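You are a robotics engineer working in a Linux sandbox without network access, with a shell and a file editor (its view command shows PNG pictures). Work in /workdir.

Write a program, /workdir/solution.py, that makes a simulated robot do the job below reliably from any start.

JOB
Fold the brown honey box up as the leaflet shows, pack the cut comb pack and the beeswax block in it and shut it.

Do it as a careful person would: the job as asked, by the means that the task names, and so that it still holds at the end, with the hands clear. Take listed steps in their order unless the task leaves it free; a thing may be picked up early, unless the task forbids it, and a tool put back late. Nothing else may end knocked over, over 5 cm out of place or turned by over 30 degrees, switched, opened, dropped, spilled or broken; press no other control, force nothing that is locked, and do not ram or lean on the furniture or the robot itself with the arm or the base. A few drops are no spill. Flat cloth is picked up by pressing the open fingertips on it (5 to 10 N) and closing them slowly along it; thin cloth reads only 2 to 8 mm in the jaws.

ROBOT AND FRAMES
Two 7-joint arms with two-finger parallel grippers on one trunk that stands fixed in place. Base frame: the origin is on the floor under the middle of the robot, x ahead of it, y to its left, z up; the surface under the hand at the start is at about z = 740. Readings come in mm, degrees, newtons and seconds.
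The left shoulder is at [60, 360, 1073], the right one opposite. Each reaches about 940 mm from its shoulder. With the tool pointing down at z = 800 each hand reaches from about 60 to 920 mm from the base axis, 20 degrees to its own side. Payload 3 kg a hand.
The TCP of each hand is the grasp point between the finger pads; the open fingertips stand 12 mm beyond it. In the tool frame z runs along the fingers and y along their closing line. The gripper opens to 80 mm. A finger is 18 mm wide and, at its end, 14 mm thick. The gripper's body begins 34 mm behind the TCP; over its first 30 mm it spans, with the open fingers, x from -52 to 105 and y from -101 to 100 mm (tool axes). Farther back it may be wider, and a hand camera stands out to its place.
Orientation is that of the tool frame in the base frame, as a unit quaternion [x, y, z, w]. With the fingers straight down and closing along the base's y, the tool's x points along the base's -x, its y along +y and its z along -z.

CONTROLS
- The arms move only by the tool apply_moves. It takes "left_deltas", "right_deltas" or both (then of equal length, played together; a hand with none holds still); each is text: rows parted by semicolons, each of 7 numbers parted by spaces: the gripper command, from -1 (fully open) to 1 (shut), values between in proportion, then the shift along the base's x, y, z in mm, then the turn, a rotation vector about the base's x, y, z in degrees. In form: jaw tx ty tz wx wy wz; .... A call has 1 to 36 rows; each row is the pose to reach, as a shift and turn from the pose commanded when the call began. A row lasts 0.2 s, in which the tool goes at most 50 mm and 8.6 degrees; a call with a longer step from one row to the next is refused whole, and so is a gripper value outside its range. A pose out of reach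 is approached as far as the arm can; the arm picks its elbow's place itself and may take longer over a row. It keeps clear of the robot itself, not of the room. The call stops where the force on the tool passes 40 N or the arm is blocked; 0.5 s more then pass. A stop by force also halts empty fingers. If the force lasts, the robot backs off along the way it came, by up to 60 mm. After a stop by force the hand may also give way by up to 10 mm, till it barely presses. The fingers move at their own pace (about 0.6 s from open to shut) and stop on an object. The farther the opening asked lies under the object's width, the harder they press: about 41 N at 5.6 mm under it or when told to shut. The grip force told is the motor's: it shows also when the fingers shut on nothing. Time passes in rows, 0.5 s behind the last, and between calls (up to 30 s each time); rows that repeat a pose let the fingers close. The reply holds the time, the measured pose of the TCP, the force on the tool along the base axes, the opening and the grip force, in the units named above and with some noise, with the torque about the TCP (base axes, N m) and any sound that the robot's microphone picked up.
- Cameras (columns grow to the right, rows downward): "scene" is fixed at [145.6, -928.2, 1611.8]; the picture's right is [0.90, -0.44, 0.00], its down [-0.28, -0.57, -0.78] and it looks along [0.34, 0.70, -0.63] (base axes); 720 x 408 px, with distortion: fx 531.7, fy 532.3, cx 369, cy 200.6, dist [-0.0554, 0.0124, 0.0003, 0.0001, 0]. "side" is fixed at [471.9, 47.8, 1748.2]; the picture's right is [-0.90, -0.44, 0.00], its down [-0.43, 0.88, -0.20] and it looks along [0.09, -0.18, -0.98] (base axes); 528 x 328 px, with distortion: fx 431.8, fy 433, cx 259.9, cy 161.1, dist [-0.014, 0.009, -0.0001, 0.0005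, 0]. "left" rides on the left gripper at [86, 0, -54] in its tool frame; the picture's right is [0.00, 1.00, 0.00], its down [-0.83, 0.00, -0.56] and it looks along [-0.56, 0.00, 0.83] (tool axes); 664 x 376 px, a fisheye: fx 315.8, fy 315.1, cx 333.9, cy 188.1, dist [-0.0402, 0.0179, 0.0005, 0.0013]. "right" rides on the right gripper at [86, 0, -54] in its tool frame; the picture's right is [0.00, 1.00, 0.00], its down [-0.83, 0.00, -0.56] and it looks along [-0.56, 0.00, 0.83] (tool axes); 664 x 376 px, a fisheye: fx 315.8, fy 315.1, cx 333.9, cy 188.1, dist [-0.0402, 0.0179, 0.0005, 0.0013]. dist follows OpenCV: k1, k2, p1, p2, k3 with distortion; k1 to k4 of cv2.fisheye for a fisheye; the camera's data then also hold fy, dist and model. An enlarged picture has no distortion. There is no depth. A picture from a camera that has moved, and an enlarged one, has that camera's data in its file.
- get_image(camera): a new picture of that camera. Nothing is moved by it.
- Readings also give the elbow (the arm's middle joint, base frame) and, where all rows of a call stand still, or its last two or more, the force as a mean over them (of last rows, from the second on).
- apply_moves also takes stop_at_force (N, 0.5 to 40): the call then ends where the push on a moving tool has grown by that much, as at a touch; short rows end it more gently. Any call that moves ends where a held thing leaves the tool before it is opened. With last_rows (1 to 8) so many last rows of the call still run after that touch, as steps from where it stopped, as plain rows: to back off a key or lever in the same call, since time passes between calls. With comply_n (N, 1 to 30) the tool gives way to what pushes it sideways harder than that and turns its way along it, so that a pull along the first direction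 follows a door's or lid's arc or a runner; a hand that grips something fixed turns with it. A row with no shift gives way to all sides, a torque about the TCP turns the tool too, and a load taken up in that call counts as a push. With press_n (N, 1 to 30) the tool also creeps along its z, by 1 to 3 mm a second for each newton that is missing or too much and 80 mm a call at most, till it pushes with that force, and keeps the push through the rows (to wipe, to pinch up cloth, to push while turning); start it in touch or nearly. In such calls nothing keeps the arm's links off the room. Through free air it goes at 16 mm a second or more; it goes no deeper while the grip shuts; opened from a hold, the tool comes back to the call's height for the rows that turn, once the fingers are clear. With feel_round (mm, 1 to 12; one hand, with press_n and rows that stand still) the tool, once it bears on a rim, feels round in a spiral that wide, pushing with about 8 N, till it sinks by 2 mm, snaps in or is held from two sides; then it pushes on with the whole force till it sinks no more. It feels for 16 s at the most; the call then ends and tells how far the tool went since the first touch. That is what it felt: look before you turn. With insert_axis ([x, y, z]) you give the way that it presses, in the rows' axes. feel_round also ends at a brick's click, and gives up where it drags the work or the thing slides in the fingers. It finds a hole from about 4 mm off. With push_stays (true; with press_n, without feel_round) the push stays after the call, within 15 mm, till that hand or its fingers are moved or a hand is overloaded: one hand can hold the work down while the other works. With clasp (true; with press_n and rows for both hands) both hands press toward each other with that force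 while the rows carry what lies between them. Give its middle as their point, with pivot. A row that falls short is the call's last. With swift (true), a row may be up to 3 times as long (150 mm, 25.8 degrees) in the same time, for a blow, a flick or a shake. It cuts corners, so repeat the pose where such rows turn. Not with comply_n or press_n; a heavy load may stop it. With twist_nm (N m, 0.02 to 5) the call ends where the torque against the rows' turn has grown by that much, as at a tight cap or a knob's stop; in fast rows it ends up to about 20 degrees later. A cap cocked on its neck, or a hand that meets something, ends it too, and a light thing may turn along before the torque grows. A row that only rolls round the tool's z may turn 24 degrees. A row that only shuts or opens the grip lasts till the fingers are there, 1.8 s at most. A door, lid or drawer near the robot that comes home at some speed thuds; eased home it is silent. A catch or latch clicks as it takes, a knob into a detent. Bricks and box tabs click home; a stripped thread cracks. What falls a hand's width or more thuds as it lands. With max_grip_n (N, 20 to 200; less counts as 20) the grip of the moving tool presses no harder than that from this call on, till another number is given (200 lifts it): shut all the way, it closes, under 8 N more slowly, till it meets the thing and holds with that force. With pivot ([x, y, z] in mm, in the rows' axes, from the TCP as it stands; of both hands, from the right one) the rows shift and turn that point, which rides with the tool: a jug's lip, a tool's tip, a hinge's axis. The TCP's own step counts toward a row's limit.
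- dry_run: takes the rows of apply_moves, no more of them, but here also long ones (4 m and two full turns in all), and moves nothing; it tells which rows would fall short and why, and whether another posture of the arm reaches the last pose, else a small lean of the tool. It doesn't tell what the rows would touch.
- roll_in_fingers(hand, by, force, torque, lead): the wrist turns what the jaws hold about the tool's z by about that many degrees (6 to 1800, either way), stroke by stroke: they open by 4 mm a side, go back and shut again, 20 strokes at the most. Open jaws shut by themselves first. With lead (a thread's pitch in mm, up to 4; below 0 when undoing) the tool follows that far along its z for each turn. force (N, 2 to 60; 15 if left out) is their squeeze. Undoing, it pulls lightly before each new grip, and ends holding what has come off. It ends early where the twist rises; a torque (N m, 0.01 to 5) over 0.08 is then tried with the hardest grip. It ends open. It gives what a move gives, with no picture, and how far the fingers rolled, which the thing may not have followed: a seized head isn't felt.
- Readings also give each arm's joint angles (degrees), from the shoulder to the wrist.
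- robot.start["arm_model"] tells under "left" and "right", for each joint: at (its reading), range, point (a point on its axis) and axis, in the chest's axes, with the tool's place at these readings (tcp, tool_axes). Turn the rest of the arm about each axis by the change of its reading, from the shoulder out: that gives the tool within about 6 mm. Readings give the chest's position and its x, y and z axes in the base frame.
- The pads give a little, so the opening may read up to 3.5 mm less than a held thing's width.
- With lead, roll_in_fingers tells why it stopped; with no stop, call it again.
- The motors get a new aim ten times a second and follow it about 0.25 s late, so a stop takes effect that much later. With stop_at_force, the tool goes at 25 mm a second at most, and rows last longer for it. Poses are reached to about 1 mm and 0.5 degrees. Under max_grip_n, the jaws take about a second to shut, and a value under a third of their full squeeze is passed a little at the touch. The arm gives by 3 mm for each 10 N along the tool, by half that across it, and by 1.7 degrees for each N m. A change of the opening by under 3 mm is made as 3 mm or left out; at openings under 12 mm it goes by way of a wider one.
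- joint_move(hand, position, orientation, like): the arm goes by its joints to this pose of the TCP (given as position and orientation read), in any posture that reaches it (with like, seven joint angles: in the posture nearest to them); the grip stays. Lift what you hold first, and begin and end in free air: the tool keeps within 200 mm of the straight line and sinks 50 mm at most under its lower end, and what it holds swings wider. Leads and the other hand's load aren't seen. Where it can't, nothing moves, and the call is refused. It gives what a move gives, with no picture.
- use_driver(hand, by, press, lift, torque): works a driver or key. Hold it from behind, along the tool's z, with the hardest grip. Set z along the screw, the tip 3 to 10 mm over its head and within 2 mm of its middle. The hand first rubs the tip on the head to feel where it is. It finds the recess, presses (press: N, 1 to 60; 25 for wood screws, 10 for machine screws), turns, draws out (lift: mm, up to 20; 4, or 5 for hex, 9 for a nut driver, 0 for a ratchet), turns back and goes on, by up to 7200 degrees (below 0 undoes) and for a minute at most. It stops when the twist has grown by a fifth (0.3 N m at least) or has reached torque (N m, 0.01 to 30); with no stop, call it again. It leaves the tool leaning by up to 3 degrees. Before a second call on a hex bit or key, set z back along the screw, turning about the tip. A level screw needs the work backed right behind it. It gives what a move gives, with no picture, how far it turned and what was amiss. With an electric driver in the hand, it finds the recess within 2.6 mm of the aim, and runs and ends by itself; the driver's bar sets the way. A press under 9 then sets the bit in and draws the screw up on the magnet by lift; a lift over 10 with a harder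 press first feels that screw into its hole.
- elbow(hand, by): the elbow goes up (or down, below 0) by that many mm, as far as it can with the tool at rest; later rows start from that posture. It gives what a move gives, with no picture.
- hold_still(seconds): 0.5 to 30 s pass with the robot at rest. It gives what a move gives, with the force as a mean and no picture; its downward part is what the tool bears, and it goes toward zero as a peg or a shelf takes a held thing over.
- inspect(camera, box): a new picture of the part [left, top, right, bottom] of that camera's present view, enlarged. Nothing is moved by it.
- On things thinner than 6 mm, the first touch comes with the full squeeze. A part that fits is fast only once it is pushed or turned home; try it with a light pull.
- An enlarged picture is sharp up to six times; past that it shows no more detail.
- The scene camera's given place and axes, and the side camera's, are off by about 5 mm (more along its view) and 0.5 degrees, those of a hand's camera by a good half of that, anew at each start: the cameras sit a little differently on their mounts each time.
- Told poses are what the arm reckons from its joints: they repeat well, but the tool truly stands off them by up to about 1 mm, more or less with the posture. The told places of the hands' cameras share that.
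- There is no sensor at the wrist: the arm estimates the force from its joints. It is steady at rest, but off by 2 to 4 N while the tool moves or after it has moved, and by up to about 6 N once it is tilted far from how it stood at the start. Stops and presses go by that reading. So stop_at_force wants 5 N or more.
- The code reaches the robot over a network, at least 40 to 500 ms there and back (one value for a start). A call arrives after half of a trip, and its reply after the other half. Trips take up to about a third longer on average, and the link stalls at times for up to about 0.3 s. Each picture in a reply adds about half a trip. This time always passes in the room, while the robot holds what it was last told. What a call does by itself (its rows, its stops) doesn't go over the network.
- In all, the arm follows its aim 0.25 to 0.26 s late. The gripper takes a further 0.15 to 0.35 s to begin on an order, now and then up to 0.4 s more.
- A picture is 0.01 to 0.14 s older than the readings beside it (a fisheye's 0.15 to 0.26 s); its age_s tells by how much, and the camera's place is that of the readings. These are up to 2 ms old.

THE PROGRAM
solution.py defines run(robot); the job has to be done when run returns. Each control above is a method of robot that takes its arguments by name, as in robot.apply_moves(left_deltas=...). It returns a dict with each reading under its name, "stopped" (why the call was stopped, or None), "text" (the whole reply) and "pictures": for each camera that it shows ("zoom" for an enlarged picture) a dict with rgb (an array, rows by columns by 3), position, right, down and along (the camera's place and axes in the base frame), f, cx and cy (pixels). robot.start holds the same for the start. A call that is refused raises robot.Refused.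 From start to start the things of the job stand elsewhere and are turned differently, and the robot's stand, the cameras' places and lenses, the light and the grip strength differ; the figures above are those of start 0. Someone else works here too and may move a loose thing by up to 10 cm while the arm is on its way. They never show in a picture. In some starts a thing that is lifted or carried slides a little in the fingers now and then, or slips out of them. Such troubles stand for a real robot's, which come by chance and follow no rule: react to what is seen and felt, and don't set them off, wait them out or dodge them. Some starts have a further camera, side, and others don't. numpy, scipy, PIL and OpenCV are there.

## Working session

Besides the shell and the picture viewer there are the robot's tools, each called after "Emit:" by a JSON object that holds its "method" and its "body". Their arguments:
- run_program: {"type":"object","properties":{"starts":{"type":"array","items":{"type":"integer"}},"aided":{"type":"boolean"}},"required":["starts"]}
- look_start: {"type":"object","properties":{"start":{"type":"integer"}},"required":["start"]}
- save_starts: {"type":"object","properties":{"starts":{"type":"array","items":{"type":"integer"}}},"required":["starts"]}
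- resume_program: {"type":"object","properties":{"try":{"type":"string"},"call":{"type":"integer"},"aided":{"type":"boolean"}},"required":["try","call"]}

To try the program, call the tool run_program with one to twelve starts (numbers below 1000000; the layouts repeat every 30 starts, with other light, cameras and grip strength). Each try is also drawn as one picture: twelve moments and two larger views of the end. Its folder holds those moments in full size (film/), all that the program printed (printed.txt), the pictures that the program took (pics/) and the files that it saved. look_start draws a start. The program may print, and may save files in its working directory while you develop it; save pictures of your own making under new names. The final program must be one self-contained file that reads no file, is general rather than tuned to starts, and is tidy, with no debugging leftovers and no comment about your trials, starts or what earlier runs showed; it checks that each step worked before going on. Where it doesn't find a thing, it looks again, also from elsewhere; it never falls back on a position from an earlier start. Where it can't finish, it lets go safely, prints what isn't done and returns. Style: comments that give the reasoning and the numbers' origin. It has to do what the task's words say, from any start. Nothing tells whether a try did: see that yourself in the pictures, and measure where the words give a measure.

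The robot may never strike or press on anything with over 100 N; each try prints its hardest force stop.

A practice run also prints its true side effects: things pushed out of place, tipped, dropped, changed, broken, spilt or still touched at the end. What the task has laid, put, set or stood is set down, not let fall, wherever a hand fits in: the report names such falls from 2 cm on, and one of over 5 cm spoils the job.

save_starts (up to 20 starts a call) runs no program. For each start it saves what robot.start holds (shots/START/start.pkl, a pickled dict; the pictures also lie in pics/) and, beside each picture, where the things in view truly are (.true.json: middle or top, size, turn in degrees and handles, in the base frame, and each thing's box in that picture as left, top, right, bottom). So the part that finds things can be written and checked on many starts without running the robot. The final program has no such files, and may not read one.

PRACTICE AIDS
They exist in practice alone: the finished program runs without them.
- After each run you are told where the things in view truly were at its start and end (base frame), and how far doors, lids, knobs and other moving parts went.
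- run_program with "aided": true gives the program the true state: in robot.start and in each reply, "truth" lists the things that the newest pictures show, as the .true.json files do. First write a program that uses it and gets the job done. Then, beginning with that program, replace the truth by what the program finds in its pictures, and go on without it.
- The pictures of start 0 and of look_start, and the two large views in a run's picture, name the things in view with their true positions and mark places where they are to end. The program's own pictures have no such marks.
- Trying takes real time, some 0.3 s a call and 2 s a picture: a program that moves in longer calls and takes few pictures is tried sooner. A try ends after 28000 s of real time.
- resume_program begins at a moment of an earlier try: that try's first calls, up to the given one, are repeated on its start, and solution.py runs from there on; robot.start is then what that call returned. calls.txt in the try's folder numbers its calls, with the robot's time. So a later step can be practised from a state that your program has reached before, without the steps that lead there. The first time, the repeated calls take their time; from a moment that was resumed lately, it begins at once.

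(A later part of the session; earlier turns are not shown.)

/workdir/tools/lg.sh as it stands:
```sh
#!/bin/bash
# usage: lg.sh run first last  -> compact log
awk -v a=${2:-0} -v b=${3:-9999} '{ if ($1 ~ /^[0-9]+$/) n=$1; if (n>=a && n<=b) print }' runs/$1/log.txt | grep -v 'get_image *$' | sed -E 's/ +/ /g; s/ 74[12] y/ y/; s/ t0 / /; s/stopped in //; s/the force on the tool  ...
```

```bash
cd /workdir && cat src/b_vision.py
```

```text
# ---------------------------------------------------------------------------------------------- the blank

CARD = 3.0                                  # thickness of the card; the creases turn about its middle plane
HALF_X, HALF_Y, WALL = 76.5, 61.5, 43.1     # the bottom's creases and the height of the walls
EAR_Y, ROLL_Y, LID_Y, FLAP_Y, WING_X = 58.3, -108.0, 104.6, 217.5, 72.0     # the other creases, blank lying flat
LID = FLAP_Y - LID_Y
MIDDLE = 48.0       # Y of the flat blank's middle
SWEEP = 215.0       # the flat blank's corners lie within this radius of its middle
SIDE_NAMES = {1: "right", -1: "left"}


def both_halves(*corners):
    return [(sign * x, y) for x, y in corners for sign in (1, -1)]


def panels():
    """name: (parent, a point of the crease, direction away from the crease, corners), traced from the flat blank."""
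    found = {
        "bottom": (None, (0, 0), (0, 1), both_halves((HALF_X, -HALF_Y), (HALF_X, HALF_Y))),
        "front wall": ("bottom", (0, -HALF_Y), (0, -1), both_halves((78, -HALF_Y), (78, -104.6))),
        "wall top": ("front wall", (0, -104.6), (0, -1), both_halves((74, -104.6), (73.7, -111.3))),
        "inner wall": ("wall top", (0, -111.3), (0, -1), both_halves((73.7, -111.3), (70.8, -153))),
        "back wall": ("bottom", (0, HALF_Y), (0, 1), both_halves((76.3, HALF_Y), (76.3, LID_Y))),
        "lid": ("back wall", (0, LID_Y), (0, 1), both_halves((72.5, LID_Y), (72.5, FLAP_Y))),
        "flap": ("lid", (0, FLAP_Y), (0, 1), both_halves((67, FLAP_Y), (55.5, 251.5)))}
    for sign, side in SIDE_NAMES.items():
        for name, (parent, (x, y), (u, v), corners) in {
            "side": ("bottom", (HALF_X, 0), (1, 0), [(HALF_X, -59), (119.7, -59), (119.7, 59), (HALF_X, 59)]),
            "front ear": (side + " side", (0, -EAR_Y), (0, -1),
                          [(79.7, -EAR_Y), (117.7, -EAR_Y), (117.7, -94.7), (107.5, -114.7), (79.7, -114.7)]),
            "back ear": (side + " side", (0, EAR_Y), (0, 1),
                         [(79.7, EAR_Y), (117.7, EAR_Y), (117.7, 88), (107.5, 108), (79.7, 108)]),
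            "wing": ("lid", (WING_X, 0), (1, 0), [(WING_X, 109.5), (79, 111), (86, 115.5), (93, 123.5), (100.5, 135),
                                                  (107, 148), (107, 197), (WING_X, 210.5)]),
        }.items():
            found[f"{side} {name}"] = parent, (sign * x, y), (sign * u, v), [(sign * a, b) for a, b in corners]
    return found


def slab(corners, height):
    return np.array([(x, y, z) for z in (0.0, height) for x, y in corners])


PANELS = panels()
SLABS = {name: slab(panel[3], CARD) for name, panel in PANELS.items()}
CREASES = [name for name in PANELS if name != "bottom"]
PLACE = ["x", "y", "yaw"]
GOODS = {"comb pack": (82.0, 56.0, 20.0), "wax block": (80.0, 48.0, 17.0)}     # length, width, height


def frame_of(state):
    return Frame(state["x"], state["y"], state["yaw"])


def box_pieces(state):
    """Corners of every panel in the base frame. A state holds the box's place and the angle of each crease."""
    frame = frame_of(state)
    placed = {"bottom": (frame.axes, frame.origin)}
    for name in CREASES:
        parent, (x, y), (u, v), _ = PANELS[name]
        axes, origin = placed[parent]
        pivot, folded = np.array([x, y, CARD / 2]), turn([v, -u, 0], state[name])
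        placed[name] = axes @ folded, origin + axes @ (pivot - folded @ pivot)
    return [SLABS[name] @ axes.T + origin for name, (axes, origin) in placed.items()]


def block_pieces(name, floor):
    """The same for one of the goods, lying on a floor that high above the table."""
    length, width, height = GOODS[name]
    corners = slab(both_halves((length / 2, -width / 2), (length / 2, width / 2)), height) + floor * UP
    return lambda state: [corners @ frame_of(state).axes.T + frame_of(state).origin]


# ---------------------------------------------------------------------------------------------- vision

class View:
    """A hand camera's picture. Shapes are compared with it by the shadow they would cast on the table from the lens."""

    def __init__(self, picture, mount):
        self.picture = picture
        self.set_mount(mount)
        rgb = cv2.GaussianBlur(picture["rgb"].astype(np.float32), (0, 0), 0.8) + 1
        # The green table serves as colour reference, which takes out the camera's cast and exposure.
        lit = rgb[rgb[..., 1] > 50]
        redness = lit[:, 0] / lit[:, 1]
        rgb /= np.median(lit[redness < np.percentile(redness, 10) + 0.06], axis=0)
        red, blue = np.log(rgb[..., 0] / rgb[..., 1]), np.log(rgb[..., 2] / rgb[..., 1])
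        # Log colour ratios (red, blue) against the table: card (0.26, -0.11), wax and comb (0.3 to 0.4, -0.5),
        # the comb's label (0.16, -0.04) and 1.7 times as bright, the grey robot (0.13, 0.07).
        self.table = ((red < 0.08) & (np.abs(blue) < 0.12) & (rgb[..., 1] > 0.3)).astype(np.float32)
        self.card = ((red > 0.19) & (red < 0.42) & (blue > -0.28) & (blue < -0.03)).astype(np.float32)
        self.yellow = ((red > 0.18) & (blue < -0.28)).astype(np.float32)
        self.label = ((red > 0.1) & (red < 0.21) & (np.abs(blue + 0.06) < 0.09) & (rgb[..., 1] > 1.2)).astype(np.float32)
        self.warmth = rgb[..., 0] - rgb[..., 1]     # zero on the table, in shadow too, so edges are not biased

    def set_mount(self, mount):
        """Corrects the told camera pose by a shift (mm) and a turn (degrees) in the camera's own axes."""
        told = np.column_stack([self.picture[axis] for axis in ("right", "down", "along")])
        self.position = self.picture["position"] + told @ mount[:3]
        self.axes = told @ cv2.Rodrigues(np.radians(mount[3:]))[0]

    def cast(self, points):
        rays = points - self.position
        return self.position[:2] + rays[..., :2] * (TABLE - self.position[2]) / np.minimum(rays[..., 2:], -1)

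    def rays(self, xy, height=0.0):
        """Directions, in camera axes, to places at a height above the table."""
        return (np.concatenate([xy, np.full(xy.shape[:-1] + (1,), TABLE + height)], -1) - self.position) @ self.axes

    def sample(self, layer, xy, height=0.0):
        """Values of a picture layer at a 2-D array of places; zero outside the picture."""
        x, y, z = np.moveaxis(self.rays(xy, height), -1, 0)
        radius = np.hypot(x, y) + 1e-9
        angle = np.arctan2(radius, z)
        scale = angle * np.polyval([*self.picture["dist"][::-1], 1], angle ** 2) / radius
        columns = self.picture["cx"] + self.picture["f"] * x * scale
        rows = self.picture["cy"] + self.picture["fy"] * y * scale
        return cv2.remap(layer, columns.astype(np.float32), rows.astype(np.float32), cv2.INTER_LINEAR)


class Grid:
    """A raster over a part of the table; its rows run along the base's y and its columns along x."""

    def __init__(self, low, high, cell):
        self.low, self.cell = np.asarray(low, float), cell
        self.xy = np.stack(np.meshgrid(*(np.arange(a, b, cell) for a, b in zip(low, high))), -1)

    def paint(self, shapes):
        mask = np.zeros(self.xy.shape[:2], np.uint8)
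        for shape in shapes:
            corners = np.round((shape - self.low) / self.cell * 16).astype(np.int32)
            cv2.fillConvexPoly(mask, cv2.convexHull(corners), 1, shift=4)
        return mask


TABLE_GRID = Grid((150, -600), (950, 600), 4)


def best_match(layers, templates, period):
    """Slides and turns templates (convex shapes about the origin, one list per layer) over layers on TABLE_GRID.

    Returns the best place and the mean value of the layers under the templates there."""
    cell = TABLE_GRID.cell
    reach = cell * np.ceil(max(np.linalg.norm(shape, axis=1).max() for shapes in templates for shape in shapes) / cell)
    window = Grid((-reach, -reach), (reach + 1, reach + 1), cell)
    best = {}, -np.inf
    for yaw in range(0, period, 5):
        masks = [window.paint([shape @ turn(UP, yaw)[:2, :2].T for shape in shapes]).astype(np.float32)
                 for shapes in templates]
        score = sum(cv2.filter2D(layer, -1, mask, borderType=cv2.BORDER_CONSTANT) for layer, mask in zip(layers, masks))
        score /= np.sum(masks)
        if score.max() > best[1]:
            x, y = TABLE_GRID.xy.reshape(-1, 2)[score.argmax()]
            best = {"x": x, "y": y, "yaw": wrap(yaw)}, score.max()
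    return best


def climb(views, layers, grid, pieces, state, moves):
    """Makes the shape cover the most of the layers. Each move names values and the offsets to try on them."""
    maps = [view.sample(layer, grid.xy) for view, layer in zip(views, layers)]

    def cover(trial):
        corners = pieces(trial)
        return sum(values[grid.paint([view.cast(piece) for piece in corners]) > 0].sum()
                   for view, values in zip(views, maps))

    for move in moves:
        changes = sorted(itertools.product(*move.values()), key=np.linalg.norm)     # a tie goes to the least change
        state = max(({**state, **{name: state[name] + by for name, by in zip(move, change)}} for change in changes), key=cover)
    return state


def find_blank(views):
    """Rough place of the flat blank anywhere on the table, or None."""
    evidence = np.clip(sum(view.sample(view.card - view.table, TABLE_GRID.xy) for view in views), -1, 1)
    place, score = best_match([evidence], [[corners[:, :2] for corners in SLABS.values()]], 360)
    return place if score > 0.6 else None


def find_block(name, views, floor=0.0):
    """Frame of one of the goods, its X along the long side, or None."""
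    length, width, height = GOODS[name]

    def evidence(layer):
        return np.max([view.sample(getattr(view, layer), TABLE_GRID.xy, floor + height) for view in views], axis=0)

    def band(first, last):
        return np.array([(x, y) for x in (first, last) for y in (-width / 2 + 3, width / 2 - 3)])

    if name == "comb pack":     # orange ends, and a pale label across the middle 30 mm
        ends = np.maximum(evidence("yellow"), 0.6 * evidence("card"))       # glare on the film pales them to card colour
        place, score = best_match([ends, evidence("label") - ends], [[band(-38, -19), band(19, 38)], [band(-11, 11)]], 180)
    else:
        place, score = best_match([evidence("yellow") - evidence("label")], [[band(3 - length / 2, length / 2 - 3)]], 180)
    if score < 0.7:
        return None
    grid = Grid((place["x"] - 90, place["y"] - 90), (place["x"] + 90, place["y"] + 90), 0.75)
    layers = [1.3 * np.maximum(view.yellow, view.label * (name == "comb pack")) - 0.3 - 0.7 * view.table for view in views]
    moves = [{key: step * np.arange(-3, 4)} for step in (2, 1, 0.4) for key in PLACE]
    return frame_of(climb(views, layers, grid, block_pieces(name, floor), place, moves))


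def outline(view, pieces):
    """Points on the rim of the pieces' joint shadow, as weights of the pieces' corners, and the outward normals."""
    shadows = [view.cast(piece) for piece in pieces]
    firsts = np.cumsum([0] + [len(piece) for piece in pieces])
    weights, normals, hulls = [], [], []
    for shadow, first in zip(shadows, firsts):
        ring = cv2.convexHull(shadow.astype(np.float32), returnPoints=False)[:, 0]
        sides = shadow[np.roll(ring, -1)] - shadow[ring]
        lengths = np.linalg.norm(sides, axis=1)
        outward = sides[:, ::-1] * [1, -1] / lengths[:, None]
        hulls.append((outward, (outward * shadow[ring]).sum(1)))
        for a, b, length, normal in zip(ring, np.roll(ring, -1), lengths, outward):
            for along in np.arange(2.5, length - 2, 4) / length:
                weight = np.zeros(firsts[-1])
                weight[[first + a, first + b]] = 1 - along, along
                weights.append(weight)
                normals.append(normal)
    weights, normals = np.array(weights), np.array(normals)
    points = view.cast(weights @ np.vstack(pieces))
    free = np.ones(len(points), bool)
    for margin in (0.2, 2.5, 5):    # also drops the rims of slits, which are too narrow to show the table
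        for outward, limits in hulls:
            free &= ((points + margin * normals) @ outward.T > limits).any(1)
    return weights[free], normals[free]


def find_edges(view, pieces, reach):
    """Searches across the expected rim for steps from card to table.

    Returns the rim points that found one (weights, normals), the rays to the steps, and how many points were in plain view."""
    weights, normals = outline(view, pieces)
    points = view.cast(weights @ np.vstack(pieces))
    pixel = np.linalg.norm(view.rays(points), axis=1) / view.picture["f"]      # mm on the table
    count = int(reach / np.median(pixel)) + 4
    offsets = np.arange(-count, count + 1) * pixel[:, None]
    lines = points[:, None] + offsets[..., None] * normals[:, None]
    across = normals[:, None, ::-1] * [1, -1]
    warmth = np.mean([view.sample(view.warmth, lines + side * across) for side in (-1.2, 0, 1.2)], axis=0)
    card, table = view.sample(view.card, lines) > 0.5, view.sample(view.table, lines) > 0.5
    drop = warmth[:, 2:-4] - warmth[:, 4:-2]
    is_step = (card[:, :-6] | card[:, 1:-5]) & table[:, 6:] & (drop > 0.05)
    is_step &= (drop >= np.roll(drop, 1, axis=1)) & (drop >= np.roll(drop, -1, axis=1))
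    is_step[:, [0, -1]] = False
    found = np.flatnonzero(is_step.any(1))
    nearest = np.where(is_step, np.abs(offsets[:, 3:-3]), np.inf).argmin(1)[found]
    before, peak, after = (drop[found, nearest + i] for i in (-1, 0, 1))
    distance = offsets[found, nearest + 3] + pixel[found] * 0.5 * (after - before) / (2 * peak - before - after + 1e-6)
    plain = (card | table)[:, [count - 3, count + 3]].all(1).sum()
    return weights[found], normals[found], view.rays(points[found] + distance[:, None] * normals[found]), plain


def fit_box(views, state, spread, mount=None):
    """Fits the values named in spread (their prior standard deviations) to the box's rim in the views.

    With a mount, the camera's six mount errors are fitted too. Returns the state, the mount and the share of
    the visible rim that agrees."""
    names = list(spread)
    prior = np.array([state[name] for name in names] + [0.0] * 6 * (mount is not None))
    sigma = np.array([*spread.values()] + [3, 3, 3, 0.3, 0.3, 0.3] * (mount is not None))     # as told of the mounts
    values = prior.copy()
    if mount is not None:
        values[-6:] = mount

    def pieces_for(trial):
        if mount is not None:
            for view in views:
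                view.set_mount(trial[-6:])
        return box_pieces({**state, **dict(zip(names, trial))})

    def misses(trial):
        corners = np.vstack(pieces_for(trial))
        return np.concatenate([
            ((view.cast(weights @ corners) - view.cast(view.position + rays @ view.axes.T)) * normals).sum(1)
            for view, (weights, normals, rays, _) in zip(views, edges)])

    for reach in (14, 10, 7, 5, 3, 2.5):
        pieces = pieces_for(values)
        edges = [find_edges(view, pieces, reach) for view in views]
        miss = misses(values)
        slopes = np.column_stack([(misses(values + 0.05 * unit) - miss) / 0.05 for unit in np.eye(len(values))])
        change = np.zeros(len(values))
        for scale in reach / np.array([2, 3, 4, 4]):    # robust least squares: far-off edges lose their weight
            weighted = slopes.T / (1 + ((miss + slopes @ change) / scale) ** 2) ** 2
            change = -np.linalg.solve(weighted @ slopes + np.diag(sigma ** -2.0),
                                      weighted @ miss + (values - prior) / sigma ** 2)
        values = values + change
    agreeing = np.sum(np.abs(misses(values)) < 1.5) / max(sum(edge[3] for edge in edges), 40)
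    return {**state, **dict(zip(names, values))}, values[-6:] if mount is not None else None, agreeing
```

```bash
cd /workdir && for s in 8 13 16 24 2 3 4 6 10 1; do echo "== $s"; grep SEE runs/053_start$s/log.txt | sed -E 's/.*err\(([^ ]+) ([^ ]+) ([^)]+)\).*/\1,\2/' | tr '\n' ' ' | cut -c1-420; echo; done
```

```text
== 8
0.2,-0.3 -0.2,0.6 -0.2,0.4 -0.8,0.3 0.5,0.6 0.0,0.5 0.2,0.5 -0.5,1.1 -0.3,1.3 0.6,0.8 0.7,0.5 1.0,0.9 0.2,-0.3 0.4,0.5 0.3,0.2 -0.0,-0.3 0.8,0.3 0.0,0.5 0.5,0.9 0.9,0.9 0.6,1.4 1.3,0.8 0.1,0.3 0.4,-0.2 0.1,-0.3 -0.2,0.3 0.4,-0.0 -0.9,0.2 -0.3,-0.5 1.4,0.2 -0.8,0.4 1.1,0.7 0.4,-0.2 -0.0,0.9 -0.1,-0.2 0.5,1.2 0.3,1.0 0.4,-0.2 1.0,-0.2 0.9,0.3 0.8,1.5 0.6,0.7 0.9,1.4 0.7,0.1 -1.1,1.5 0.9,2.9 

== 13
-1.9,0.4 -1.9,0.4 -1.1,1.1 -1.6,0.4 -0.4,2.2 -0.7,2.2 1.3,0.9 1.3,1.3 1.8,1.5 2.1,1.4 1.9,1.0 2.0,0.7 1.6,0.5 1.4,1.4 0.7,1.7 1.4,0.9 1.4,0.5 1.6,1.3 1.8,1.3 1.2,1.8 2.0,1.1 1.2,2.2 1.8,0.7 0.9,0.8 -0.0,1.5 1.0,1.0 1.3,1.4 0.7,1.4 1.7,1.5 0.9,1.7 1.6,1.9 1.2,1.4 1.2,1.2 2.0,1.9 1.9,1.9 1.4,0.2 1.4,0.4 1.1,1.0 0.7,0.0 0.9,1.5 0.3,2.5 0.7,-0.3 -2.2,1.8 2.2,7.5 

== 16
-1.2,-0.1 -2.2,0.4 -1.0,0.5 -1.0,1.3 -0.5,0.2 -0.1,-0.5 0.9,-0.7 0.2,-0.2 0.4,-0.5 0.1,-0.7 1.0,-0.8 0.4,-1.0 0.9,-1.6 0.9,-0.2 0.7,-1.0 0.5,-0.9 0.5,-1.4 0.7,-0.9 0.7,-0.2 1.0,-0.6 1.2,-0.1 0.6,-0.3 -1.1,-0.2 -0.4,-0.1 1.0,0.5 0.5,-0.6 0.2,0.5 0.1,0.0 0.1,1.0 0.3,0.3 0.4,0.3 1.1,0.0 1.4,-1.7 0.9,-1.7 1.1,-1.1 0.7,-2.0 0.9,-1.0 -0.2,1.9 0.4,-0.4 

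== 24
-0.9,0.9 -0.6,0.4 -0.7,0.7 -1.2,0.8 -0.4,-1.3 -0.7,-0.4 -0.0,0.3 0.2,0.1 0.6,-0.7 0.0,-0.5 0.6,0.1 0.1,-0.0 0.1,0.3 -0.1,-0.7 0.3,-1.1 0.8,0.2 0.4,-0.6 0.5,-0.0 0.1,0.4 0.1,-0.0 0.1,-0.1 -0.2,0.1 0.1,-1.4 0.5,-0.2 0.1,-0.6 1.4,-2.3 0.3,-1.4 0.2,-1.8 -0.7,-0.5 0.3,-1.3 0.9,-1.2 0.7,-0.9 -0.1,-1.0 -0.3,-0.8 0.2,-0.2 0.3,0.7 0.3,0.9 -0.7,-0.2 -1.6,1.8 1.0,0.7 

== 2
0.6,0.3 0.5,0.6 0.7,0.3 0.7,0.5 0.0,-0.4 -0.3,-0.0 -0.4,-0.4 -0.3,-0.7 -0.1,-0.1 -0.9,-0.7 -0.5,-0.4 -0.1,0.3 0.3,0.4 0.2,0.5 -0.1,0.4 -0.5,0.2 -0.2,0.1 -0.6,-0.2 0.1,-1.1 0.5,-0.3 0.1,0.2 0.3,-0.5 0.6,0.1 -0.1,0.5 0.2,0.6 0.2,0.5 0.5,0.7 0.6,0.8 0.9,0.6 -0.4,-0.8 -0.7,-0.6 -0.3,-0.2 -0.2,-0.8 -0.1,-1.1 -0.6,-0.8 -1.7,1.1 0.6,1.4 

== 3
-0.8,-0.1 -0.5,0.6 0.1,1.0 0.3,1.1 -0.4,1.2 0.3,0.3 0.4,0.6 0.6,1.0 -0.1,1.3 0.2,1.1 0.9,0.6 0.9,1.4 -0.2,1.4 0.1,1.2 -0.1,0.0 0.4,0.9 0.3,1.5 0.6,1.0 0.6,1.9 0.3,1.2 0.5,0.9 0.1,1.9 -1.0,1.6 -0.1,2.1 1.7,2.3 0.6,1.1 0.8,1.1 -0.5,1.5 0.4,1.6 0.8,2.3 0.5,1.6 1.0,0.4 0.7,-1.9 0.5,-1.1 0.7,0.6 0.7,1.5 0.4,1.3 0.3,1.1 -0.7,1.1 1.1,0.5 

== 4
-0.0,0.2 0.1,0.9 0.4,-0.1 -0.5,0.5 -0.8,0.2 -0.4,-1.0 -0.2,-0.6 -0.2,0.5 -0.3,0.3 0.1,0.2 -0.7,0.9 -1.5,0.9 -0.4,0.3 0.1,1.0 -0.8,0.9 -1.1,0.9 -0.7,0.7 -0.8,0.5 -0.2,0.6 -0.3,0.8 -0.8,0.0 -1.0,0.9 -1.2,0.9 -1.5,1.1 -1.7,0.6 -1.5,0.8 -0.4,0.4 -1.0,0.2 -1.6,0.3 0.0,0.8 -0.9,0.3 -0.6,0.4 0.0,0.0 -1.2,-1.2 -0.7,0.4 -0.7,-1.3 -1.2,1.0 -1.3,0.2 -1.0,0.4 -1.1,0.3 -0.6,0.7 -0.6,0.7 -0.4,-0.1 

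== 6
1.2,0.3 1.1,1.3 1.0,2.3 1.2,1.7 -0.1,1.6 -0.4,2.3 -0.4,2.9 0.2,2.2 -0.5,1.6 0.1,2.3 0.4,1.8 0.4,1.7 0.5,1.9 0.8,2.4 0.1,1.6 -0.6,2.3 -0.3,2.1 -0.2,3.0 0.2,3.6 -0.3,2.7 -0.2,3.1 -0.2,2.3 0.1,2.4 0.2,2.9 

== 10
0.0,2.5 0.2,1.1 0.8,-1.6 0.6,0.2 -0.0,0.5 -0.5,1.1 -0.7,1.4 -0.3,1.6 -0.5,1.8 0.2,1.6 -0.4,0.8 -0.9,0.6 -0.5,1.3 -0.8,0.7 -0.0,1.0 -0.6,0.8 -1.0,0.5 -1.1,0.9 -0.3,0.8 -0.8,1.3 0.1,1.7 -0.7,0.9 -0.1,1.2 -1.1,0.6 -1.3,1.1 1.5,0.5 1.7,0.4 -0.3,3.3 0.1,1.6 -0.3,1.4 0.4,1.4 -0.7,1.6 0.0,2.7 3.0,1.2 1.7,0.5 2.1,0.5 -165.7,256.5 -161.2,259.4 -161.2,259.4 -161.2,259.4 -160.2,260.3 -160.2,260.3 -160.2,260.3 -160.2,260.3 

== 1
-0.9,0.0 -1.1,0.5 -0.2,0.6 -1.1,1.0 -1.0,0.5 -0.3,1.6 -0.7,1.5 -0.4,1.5 -0.2,1.0 -0.6,2.2 -0.7,1.3 0.1,1.1 -0.7,0.4 -0.1,0.7 0.7,2.5 0.7,1.8 0.4,1.3 -0.7,2.2 -0.1,1.8 -0.3,1.7 0.1,2.0 -0.6,1.3 
```

```bash
cd /workdir && for s in 13 24 3 16; do echo "== $s"; grep "lock_front" runs/053_start$s/log.txt | sed -E 's/ +/ /g; s/ box [0-9]+ -?[0-9]+ 74[0-9] y[-0-9.]+ t[0-9]+//; s/lock_front://; s/[lr](s|fe|be)=[0-9]+ //g; s/STOP stopped in.*/STOP/' | cut -c1-150 | awk 'NR>2' | head -32; done
```

```text
== 13
240 555.4 1061 LF19 R(1.2 -63.2 35.5)(1.2 -32.8 61.1) g39.7 f0.0 F(1 -1 3) iw=42 wt=24 fw=94 
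241 556.5 1064 LF18 R(1.0 -61.2 38.1)(1.1 -26.6 57.4) g39.6 f0.1 F(-1 -3 2) iw=49 wt=27 
242 557.5 1064 LF18 R(1.4 -61.0 38.3)(1.5 -23.9 52.2) g39.6 f0.0 F(-1 -3 6) iw=55 wt=31 
243 558.6 1064 LF18 R(1.9 -61.4 38.2)(1.8 -23.8 50.2) g39.5 f0.2 F(-4 -8 18) iw=58 wt=30 
244 559.9 1064 LF17 R(2.1 -62.4 38.7)(1.9 -23.9 48.7) g39.8 f0.5 F(-9 -10 37) iw=62 wt=29 
245 560.9 1064 R(1.2 -68.4 38.6)(1.0 -21.4 50.4) g48.5 f1.9 F(1 -2 2) iw=61 fw=93 STOP
255 583.6 1057 R(3.1 -149.0 130.1)(2.8 -109.0 130.3) g40.0 f0.1 F(1 -1 1) 
258 591.1 1060 LF21 R(2.1 -133.0 38.5)(2.1 -102.3 64.2) g40.0 f0.0 F(1 0 1) 
259 595.8 1061 LF20 R(1.9 -62.6 36.2)(1.8 -32.0 61.9) g40.0 f0.2 F(0 -2 2) iw=48 wt=22 fw=91 
260 596.9 1064 LF20 R(1.4 -61.7 37.5)(1.7 -26.8 57.0) g40.0 f0.1 F(2 -2 2) iw=55 wt=25 fw=92 
261 597.9 1064 LF20 R(2.0 -60.7 35.9)(2.1 -23.1 49.8) g40.1 f0.5 F(2 -4 3) iw=63 wt=29 fw=93 
262 599.0 1064 LF20 R(1.9 -61.1 36.0)(1.8 -23.2 47.9) g39.8 f0.1 F(-4 -6 14) iw=65 
263 600.3 1064 LF20 R(2.5 -62.2 36.1)(2.2 -23.6 45.9) g39.8 f0.1 F(-9 -8 27) iw=71 wt=27 
264 601.5 1064 R(2.4 -61.9 38.1)(2.2 -27.9 45.4) g34.8 f3.5 F(1 -2 4) iw=81 wt=21 fw=92 STOP
273 622.9 1057 R(0.4 -147.8 129.8)(0.5 -108.1 129.8) g39.7 f0.0 F(1 -1 0) 
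276 629.6 1060 LF23 R(1.2 -133.2 38.2)(0.9 -102.7 63.6) g39.7 f0.2 F(1 -0 -1) 
277 634.3 1061 LF22 R(0.6 -62.5 35.8)(0.4 -32.0 61.1) g39.7 f0.0 F(-0 -2 2) iw=52 wt=20 fw=91 
278 635.4 1064 LF22 R(1.0 -61.7 38.0)(0.7 -26.8 57.2) g39.8 f0.5 F(-0 -4 1) iw=60 wt=22 
279 636.5 1064 LF22 R(1.4 -60.9 37.1)(1.3 -23.3 50.7) g40.0 f1.2 F(-2 -5 4) iw=67 wt=24 fw=92 
280 637.5 1064 LF22 R(1.4 -60.8 34.5)(1.4 -22.8 46.2) g39.8 f0.2 F(-1 -6 9) iw=72 wt=26 
281 638.8 1064 LF22 R(1.8 -61.3 35.1)(1.5 -22.8 44.4) g39.6 f0.1 F(-5 -9 24) iw=75 
282 640.4 1064 LF21 R(2.2 -60.9 35.8)(1.8 -25.3 41.1) g36.0 f9.4 F(-8 -6 33) iw=90 wt=18 
283 641.5 1064 LF22 R(1.3 -63.0 19.6)(1.3 -34.7 21.9) g28.4 f1.7 F(0 -4 6) iw=114 wt=29 fw=91 
284 642.6 1064 LF22 R(1.5 -63.2 17.8)(1.5 -43.2 18.6) g20.0 f6.0 F(1 -3 10) iw=124 wt=33 fw=90 
285 644.2 1064 LF22 R(1.4 -62.2 17.4)(1.4 -47.1 17.4) g15.1 f12.6 F(3 -3 3) wt=42 
286 645.9 1067 LF22 R(0.7 -62.3 19.2)(0.7 -47.7 19.1) g14.6 f5.9 F(-3 -5 8) iw=122 wt=46 fw=91 
287 647.5 1069 LF22 R(1.7 -62.3 16.1)(1.7 -47.8 16.0) g14.5 f5.9 F(-1 -7 10) wt=47 
288 648.6 1069 LF22 R(1.7 -62.3 13.9)(1.6 -47.8 13.8) g14.5 f5.8 F(-0 -6 10) wt=49 
289 649.7 1069 LF21 R(1.7 -62.4 12.6)(1.7 -48.1 12.5) g14.3 f5.0 F(1 -4 13) iw=121 
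290 651.1 1073 LF21 R(1.8 -62.2 12.0)(1.8 -52.4 12.0) g9.8 f16.6 F(-2 -7 10) iw=122 wt=55 
291 652.2 1077 LF21 R(1.8 -62.2 12.0)(1.7 -53.3 11.9) g8.9 f18.0 F(-3 -8 14) iw=121 wt=58 
292 653.3 1077 LF21 R(1.7 -62.2 12.0)(1.6 -53.3 12.0) g8.9 f17.7 F(-5 -9 15) iw=120 wt=60 
== 24
236 520.0 1061 LF23 R(0.2 -64.5 35.7)(0.1 -33.7 61.7) g40.4 f0.6 F(2 1 0) fw=88 wt=14 iw=60 
237 521.1 1064 LF23 R(0.3 -63.7 37.9)(0.2 -28.8 57.2) g39.9 f0.0 F(1 -0 1) fw=92 wt=16 iw=63 
238 522.1 1064 LF23 R(0.3 -62.4 37.0)(0.3 -25.0 50.7) g39.9 f0.0 F(1 -2 2) fw=94 wt=18 iw=70 
239 523.4 1064 LF23 R(0.4 -62.8 37.3)(0.3 -24.7 49.5) g40.0 f0.3 F(-5 -4 16) wt=19 iw=71 
240 524.7 1064 LF22 R(0.8 -63.9 38.0)(0.5 -24.8 48.2) g40.4 f1.9 F(-10 -6 34) iw=72 
241 525.8 1064 R(1.2 -61.6 41.0)(0.9 -27.5 48.6) g34.9 f1.3 F(1 0 5) fw=93 wt=17 iw=77 STOP
251 548.7 1057 R(1.5 -149.9 130.1)(1.3 -110.0 130.1) g39.9 f0.0 F(1 0 0) 
254 556.1 1060 LF24 R(0.8 -136.1 38.8)(0.8 -105.5 64.4) g39.9 f0.1 F(1 2 -1) 
255 560.7 1061 LF24 R(-0.4 -65.2 36.0)(-0.3 -34.6 61.6) g39.9 f0.1 F(1 -0 -0) fw=91 wt=12 iw=57 
256 561.8 1064 LF24 R(0.0 -63.0 37.8)(-0.1 -28.2 57.3) g39.9 f0.0 F(1 0 1) wt=15 iw=66 
257 562.8 1064 LF24 R(-0.2 -62.9 36.4)(-0.2 -25.3 50.2) g40.0 f0.7 F(1 1 3) fw=92 wt=17 iw=74 
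258 563.8 1064 LF24 R(0.5 -62.6 35.2)(0.3 -24.5 47.1) g39.9 f0.1 F(-3 -3 10) wt=18 iw=78 
259 565.0 1064 LF24 R(0.4 -64.3 34.6)(0.2 -25.5 44.3) g40.0 f1.1 F(-6 -5 24) wt=16 iw=85 
260 566.3 1064 LF24 R(0.8 -63.2 25.0)(0.7 -28.7 30.1) g34.8 f2.3 F(1 -1 8) fw=91 wt=18 iw=107 
261 567.8 1064 LF24 R(-0.3 -63.4 23.3)(-0.2 -33.5 26.0) g30.0 f10.5 F(0 -1 13) fw=89 wt=23 iw=112 
262 568.8 1064 LF24 R(-0.3 -63.5 21.7)(-0.3 -37.9 22.9) g25.6 f23.6 F(-3 3 20) wt=28 iw=116 
263 569.8 1064 LF23 R(-0.2 -63.7 21.4)(-0.1 -43.0 21.6) g20.7 f22.2 F(4 4 8) fw=90 wt=36 iw=118 
264 571.5 1067 LF24 R(-0.3 -63.4 20.0)(-0.3 -49.2 20.0) g14.2 f5.3 F(2 -3 8) wt=46 iw=121 
265 573.1 1069 LF24 R(-0.5 -63.5 15.2)(-0.5 -49.4 15.2) g14.1 f4.3 F(2 -2 7) wt=48 iw=122 
266 574.1 1069 LF24 R(-0.3 -63.5 13.2)(-0.3 -49.6 13.2) g13.9 f3.9 F(1 -1 7) wt=49 iw=121 
267 575.2 1069 LF24 R(0.1 -63.4 12.1)(0.1 -49.5 12.1) g13.9 f4.4 F(-0 -2 9) wt=50 
268 576.2 1069 LF24 R(0.2 -63.7 11.3)(0.2 -49.6 11.3) g14.1 f4.1 F(-2 -4 13) 
269 577.7 1073 LF24 R(0.4 -63.4 10.5)(0.4 -54.0 10.5) g9.4 f14.6 F(-1 -4 13) fw=91 wt=56 iw=122 
270 579.3 1077 LF23 R(0.3 -63.3 10.3)(0.3 -54.5 10.3) g8.8 f15.8 F(-4 -7 13) wt=60 iw=120 
271 580.3 1077 LF23 R(0.2 -63.4 10.5)(0.2 -54.4 10.5) g9.0 f16.5 F(-5 -4 13) iw=119 
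272 581.3 1077 LF23 R(0.0 -63.5 10.7)(-0.0 -54.3 10.7) g9.2 f15.9 F(-7 -6 16) fw=90 wt=64 iw=116 
273 582.4 1077 LF23 R(-0.3 -63.5 11.0)(-0.3 -54.1 11.0) g9.4 f16.4 F(-9 -7 19) wt=79 iw=101 
274 583.4 1077 LF23 R(-0.5 -63.6 11.9)(-0.5 -54.2 11.9) g9.4 f16.8 F(-11 -9 21) wt=80 heard: click, click
275 585.2 1079 LF22 R(0.3 -63.6 11.9)(0.3 -54.3 11.8) g9.3 f16.3 F(-3 -9 20) 
276 586.6 1081 LF22 R(0.6 -67.3 10.8)(0.8 -47.1 11.0) g20.2 f0.1 F(-1 -5 14) fw=91 iw=99 
277 590.0 1082 LF23 R(-0.7 -73.2 90.6)(-0.6 -42.9 90.6) g30.3 f0.1 F(0 -0 0) fw=89 
== 3
224 500.9 1061 LF20 R(-1.4 -62.9 35.1)(-1.5 -32.6 60.8) g39.8 f0.0 F(0 -1 2) iw=51 fw=91 
225 501.9 1064 LF18 R(-1.7 -61.5 36.8)(-1.7 -26.8 56.2) g39.7 f0.0 F(-1 -3 2) wt=22 iw=56 fw=94 
226 502.9 1064 LF19 R(-1.6 -61.0 37.2)(-1.5 -23.6 51.0) g39.8 f0.2 F(1 -3 5) wt=24 iw=63 
227 503.9 1064 LF18 R(-1.0 -61.1 37.1)(-1.1 -23.3 49.5) g39.8 f0.0 F(-5 -7 18) iw=65 
228 505.1 1064 LF17 R(-0.5 -62.0 38.2)(-0.9 -23.5 48.2) g39.8 f0.0 F(-10 -9 35) iw=67 
229 506.0 1064 R(-0.4 -68.3 38.7)(-0.7 -19.7 50.2) g49.9 f0.2 F(2 -1 4) wt=22 iw=68 fw=92 STOP
239 529.0 1057 R(0.1 -148.1 131.0)(0.5 -108.6 130.8) g39.5 f0.1 F(1 1 0) 
242 535.5 1060 LF20 R(-1.1 -134.1 39.3)(-1.2 -103.8 64.6) g39.5 f0.1 F(-1 2 0) 
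243 540.1 1061 LF20 R(-1.0 -63.0 36.3)(-1.1 -32.5 61.8) g39.7 f0.1 F(0 -2 2) wt=16 iw=53 fw=91 
244 541.1 1064 LF20 R(-1.0 -61.8 37.3)(-0.8 -27.0 56.6) g39.8 f0.6 F(-1 -2 1) wt=18 iw=60 fw=92 
245 542.2 1064 LF20 R(-0.7 -61.6 37.1)(-0.5 -24.4 50.8) g39.7 f0.6 F(-0 -3 2) wt=21 iw=68 fw=93 
246 543.2 1064 LF20 R(-0.4 -61.7 36.0)(-0.2 -23.8 47.9) g39.7 f0.6 F(-1 -7 10) wt=22 iw=72 
247 544.4 1064 LF20 R(0.0 -62.1 36.4)(-0.2 -23.7 46.2) g39.7 f0.4 F(-5 -6 26) iw=74 
248 545.5 1064 R(0.7 -62.2 39.1)(0.7 -28.6 45.8) g34.2 f1.4 F(1 -1 5) wt=21 iw=79 fw=92 STOP
257 565.7 1057 R(0.7 -148.9 130.0)(0.7 -108.9 130.0) g40.0 f0.1 F(-0 -0 1) 
260 572.1 1060 LF22 R(0.5 -133.7 39.3)(0.3 -103.1 65.1) g40.0 f0.1 F(0 0 1) 
261 577.4 1061 LF21 R(1.2 -63.8 35.8)(1.1 -33.1 61.6) g40.2 f0.2 F(-0 -1 1) wt=15 iw=56 fw=90 
262 578.4 1064 LF20 R(1.1 -62.7 37.0)(1.1 -27.7 56.3) g40.0 f0.4 F(1 -2 2) wt=18 iw=64 fw=91 
263 579.4 1064 LF21 R(1.1 -62.1 36.4)(1.2 -24.3 50.1) g40.2 f0.5 F(1 -2 4) wt=20 iw=71 fw=92 
264 580.3 1064 LF21 R(1.5 -62.0 34.2)(1.5 -23.6 46.1) g40.2 f0.6 F(-1 -4 10) wt=21 iw=76 
265 581.5 1064 LF20 R(2.1 -62.7 34.1)(1.8 -23.6 43.8) g40.3 f0.8 F(-5 -5 24) iw=79 
266 583.0 1064 LF20 R(2.2 -62.1 34.2)(2.0 -26.0 39.9) g36.6 f7.8 F(-9 -4 34) wt=14 iw=94 
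267 584.0 1064 LF20 R(1.2 -63.2 19.4)(1.3 -33.9 22.1) g29.4 f6.0 F(-1 -2 10) wt=26 iw=115 fw=90 
268 585.1 1064 LF21 R(2.0 -63.3 18.2)(1.9 -39.9 19.0) g23.4 f19.5 F(-2 1 14) wt=33 iw=118 
269 586.6 1064 LF21 R(2.0 -63.3 17.4)(1.9 -48.1 17.4) g15.2 f10.3 F(3 -1 3) wt=43 iw=123 
270 588.1 1067 LF21 R(1.1 -63.4 18.1)(1.0 -49.5 18.0) g13.9 f6.1 F(-0 -2 4) wt=47 iw=122 fw=91 
271 590.4 1069 LF21 R(1.6 -63.4 13.7)(1.6 -49.2 13.6) g14.2 f4.1 F(-0 -2 7) wt=50 iw=121 fw=90 
272 591.4 1069 LF21 R(1.9 -63.3 12.6)(1.8 -49.1 12.6) g14.2 f4.5 F(-1 -2 9) 
273 592.4 1069 LF21 R(2.3 -63.3 12.0)(2.2 -49.1 12.0) g14.2 f4.7 F(-0 -3 12) fw=91 
274 593.4 1069 LF20 R(1.1 -63.2 10.9)(1.1 -49.0 10.8) g14.2 f5.7 F(-2 -4 15) 
275 595.0 1073 LF21 R(1.2 -63.2 10.5)(1.1 -54.1 10.5) g9.1 f17.9 F(-2 -4 13) wt=56 iw=122 
276 595.9 1077 LF20 R(1.1 -63.3 10.5)(1.0 -54.3 10.4) g9.0 f20.8 F(-3 -6 16) wt=59 iw=120 
== 16
239 535.1 1061 LF18 R(0.1 -64.4 35.3)(-0.0 -34.0 60.9) g39.8 f0.1 F(0 -2 2) fw=92 wt=36 iw=30 
240 536.1 1064 LF18 R(0.2 -63.4 37.4)(0.3 -28.6 56.8) g39.8 f0.1 F(1 -3 3) wt=37 iw=39 
241 537.1 1064 LF17 R(0.7 -62.9 37.5)(0.5 -25.8 51.2) g39.6 f0.0 F(-1 -3 3) wt=38 iw=50 
242 538.2 1064 LF17 R(1.1 -63.2 34.6)(0.9 -25.4 46.5) g39.6 f0.0 F(-1 -6 10) wt=35 iw=62 
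243 539.4 1064 LF17 R(1.3 -63.8 28.9)(1.1 -24.9 38.2) g40.0 f0.1 F(-1 -2 8) fw=91 wt=29 iw=82 
244 540.4 1064 LF17 R(1.7 -62.8 27.7)(1.5 -28.0 32.8) g35.2 f7.0 F(-1 1 16) fw=90 iw=92 
245 542.4 1064 LF17 R(1.8 -63.3 23.3)(1.6 -34.3 25.8) g29.2 f6.9 F(-3 -1 12) fw=88 wt=35 iw=103 
246 544.1 1064 LF17 R(1.9 -63.3 19.1)(1.8 -41.7 19.9) g21.6 f10.4 F(0 3 12) fw=89 wt=44 iw=110 
247 546.2 1064 R(1.9 -63.2 17.9)(1.9 -50.8 17.9) g12.4 f3.7 F(-1 -0 2) fw=90 wt=52 iw=120 STOP
248 548.2 1064 L(-38.9 159.0 2.7)(41.1 158.8 2.9) g80.0 f0.0 F(-5 1 20) 
249 549.0 1064 LF20 R(0.8 -63.2 17.8)(0.8 -50.8 17.8) g12.4 f3.6 F(0 -3 4) 
250 550.6 1067 LF20 R(-0.0 -62.9 18.8)(-0.0 -50.5 18.7) g12.4 f4.7 F(-1 -3 5) fw=91 
251 552.2 1069 LF20 R(0.8 -63.3 14.8)(0.8 -50.7 14.7) g12.6 f4.6 F(-3 -4 7) 
252 553.2 1069 LF20 R(0.9 -63.0 13.0)(0.9 -50.4 12.9) g12.6 f4.5 F(-3 -5 9) wt=53 
253 554.2 1069 LF19 R(1.3 -62.8 12.4)(1.3 -50.2 12.4) g12.6 f4.7 F(-3 -7 11) 
254 555.2 1069 LF20 R(1.9 -63.2 11.2)(1.8 -50.6 11.2) g12.6 f4.4 F(-2 -7 14) wt=54 
255 556.5 1073 LF19 R(2.1 -62.8 11.1)(2.1 -53.8 11.1) g9.0 f16.8 F(-1 -6 14) wt=58 iw=121 
256 557.5 1077 LF19 R(2.1 -62.7 11.0)(2.1 -53.9 11.0) g8.8 f17.9 F(-6 -6 14) wt=59 iw=120 
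257 558.5 1077 LF19 R(2.0 -62.7 11.1)(2.0 -53.9 11.1) g8.8 f17.8 F(-6 -5 16) wt=60 iw=119 
258 559.5 1077 LF19 R(1.9 -62.7 11.3)(1.9 -53.7 11.3) g9.0 f17.7 F(-9 -5 20) wt=61 
259 560.5 1077 LF19 R(1.8 -62.8 11.7)(1.7 -53.6 11.6) g9.2 f18.2 F(-10 -7 22) fw=90 wt=71 iw=109 
260 561.5 1077 LF20 R(1.5 -62.6 12.4)(1.4 -53.4 12.4) g9.2 f18.6 F(-11 -8 20) wt=80 iw=101 rlw=1 heard: click, click
261 563.2 1079 LF19 R(1.9 -62.7 11.9)(1.9 -53.5 11.8) g9.2 f18.4 F(-2 -5 16) 
262 564.8 1081 LF19 R(2.0 -68.5 12.8)(2.0 -48.1 12.8) g20.4 f0.0 F(-1 0 5) wt=78 iw=100 
263 567.4 1082 LF18 R(0.3 -73.0 90.3)(0.4 -42.6 90.3) g30.4 f0.1 F(-1 -1 -1) 
```

```bash
cd /workdir && for s in 16; do tools/lg.sh 053_start$s 120 222 220 | grep -E "[lr]s=" | sed -E 's/ box [0-9]+ -?[0-9]+ y[-0-9.]+//' | cut -c1-170; done
```

```text
 SEE 539.2 -46.2 y1.2 err(0.2 -0.2 -0.2) ls=86/86 lfe=-11/-11 lbe=-13/-12 ag 0.98 0.98 True
 SEE 539.4 -46.5 y1.2 err(0.4 -0.5 -0.3) ls=87/86 lfe=-10/-11 lbe=-12/-12 ag 1.03 1.03 True
132 259.2 stroke:842 R(113.0 -0.9 22.6)(60.5 -0.9 5.4) g55.2 f7.9 F(1 -2 17) rs=32 
134 262.1 stroke:848 R(111.6 -1.4 31.6)(62.4 -1.3 14.7) g52.0 f0.1 F(-0 1 -1) rs=12 
 SEE 535.1 -45.7 y0.9 err(0.1 -0.7 -0.1) rs=11/12 ls=87/86 lfe=-11/-11 lbe=-13/-12 ag 0.99 1.00 True
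143 279.9 bite:821 R(117.9 -0.8 0.6)(46.1 -1.1 2.4) g71.8 f12.4 F(-2 -2 21) rs=13 
144 285.4 stroke:842 R(93.7 -0.8 37.9)(44.8 -1.1 9.8) g56.4 f0.0 F(-3 -1 3) rs=36 STOP row 22 (right hand):  at 40 N (the readin
 SEE 523.0 -44.8 y0.1 err(1.0 -0.8 0.1) rs=38/36 ls=86/86 lfe=-11/-11 lbe=-14/-12 ag 0.98 1.00 True
154 309.0 clamp_side:878 R(77.9 -1.9 4.1)(75.1 -1.9 4.1) g2.8 f25.2 F(-1 -1 2) ls=85 rs=89 
155 310.2 clamp_side:881 box 525 -44 743 y0.0 t1 R(77.8 -1.4 6.7)(75.0 -1.4 6.7) g2.8 f24.6 F(-0 -0 1) rs=88 
156 311.8 release_side:885 R(121.2 -0.3 6.6)(41.6 -1.5 6.8) g79.6 f0.2 F(-1 1 -0) rs=47 
 SEE 520.4 -44.0 y-0.6 err(0.4 -1.0 0.1) rs=51/47 ls=86/85 lfe=-11/-11 lbe=-13/-12 ag 1.03 1.03 True
164 329.2 act:949 LF19 R(50.4 -0.1 23.8)(-10.4 -0.2 22.4) g60.8 f2.9 F(5 -1 16) rs=141 rfe=-7 rbe=-7 
165 334.8 act:951 LF19 RF12 hold_still rs=147 rfe=-23 rbe=-24 
166 338.4 act:952 LF19 R(97.4 0.3 69.7)(37.8 -0.1 69.7) g59.6 f0.1 F(-0 -0 -0) rs=85 rfe=-8 rbe=-8 
 SEE 519.8 -44.6 y-1.0 err(0.9 -1.6 0.1) rs=86/85 rfe=-9/-8 rbe=-10/-8 ls=86/85 lfe=-11/-11 lbe=-13/-12 ag 0.93 0.93 True
 SEE 519.9 -43.3 y-1.1 err(0.9 -0.2 -0.0) rs=86/85 rfe=-9/-8 rbe=-10/-8 ls=86/85 lfe=-11/-11 lbe=-13/-12 ag 0.94 0.95 True
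178 364.3 act:1011 L(41.9 41.6 16.6)(41.9 41.6 16.6) g0.0 f17.9 F(-1 2 0) RF22 rs=80 rbe=142 
179 368.9 act:1012 RF22 hold_still iw=1 rs=79 rbe=141 
180 371.6 act:1015 L(38.4 77.8 66.5)(38.4 77.8 66.5) g0.0 f17.6 F(0 2 -1) RF22 rs=78 rbe=81 
182 380.6 act:1011 L(-42.0 41.0 16.8)(-42.0 41.0 16.8) g0.0 f19.3 F(-0 4 0) RF21 ls=80 lbe=143 iw=0 
184 388.0 act:1015 L(-39.1 77.3 66.7)(-39.1 77.3 66.7) g0.0 f19.5 F(0 1 -1) RF22 ls=77 lbe=82 
 SEE 520.7 -44.0 y-1.3 err(0.7 -1.0 -0.2) rs=80/78 rfe=-9/-8 rbe=128/81 ls=78/77 lfe=-12/-11 lbe=126/82 ag 1.02 1.03 True
 SEE 520.5 -44.0 y-0.9 err(0.5 -0.9 0.1) rs=79/78 rfe=-7/-8 rbe=128/81 ls=77/77 lfe=-11/-11 lbe=126/82 ag 0.98 0.97 True
 SEE 520.5 -41.4 y-0.8 err(0.5 -1.4 -0.1) iw=25/25 rs=79/78 rfe=-8/-8 rbe=128/81 ls=77/77 lfe=-11/-11 lbe=126/82 ag 0.94 0.95 True
 SEE 520.7 -40.9 y-0.9 err(0.7 -0.9 -0.1) iw=26/25 rs=79/78 rfe=-9/-8 rbe=128/81 ls=77/77 lfe=-11/-11 lbe=126/82 ag 0.88 0.89 True
211 449.9 act:1011 LF19 R(36.6 -36.6 15.8)(36.6 -36.6 15.8) g0.0 f19.5 F(-2 -2 -1) rs=80 rfe=142 
212 454.6 act:1012 LF18 hold_still rs=79 
215 466.6 act:1011 LF17 R(-38.4 -35.7 16.0)(-38.4 -35.7 16.0) g0.0 f19.4 F(2 -1 1) ls=80 lfe=144 
218 475.0 lift_off:654 L(-39.4 129.8 64.1)(40.6 129.6 63.9) g80.0 f0.1 F(0 2 -2) ls=79 
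 SEE 521.7 -41.2 y-0.9 err(0.7 -0.2 -0.2) iw=26/25 rs=80/79 rfe=120/82 rbe=128/81 ls=79/79 lfe=108/83 lbe=126/82 ag 0.92 0.92 True
```

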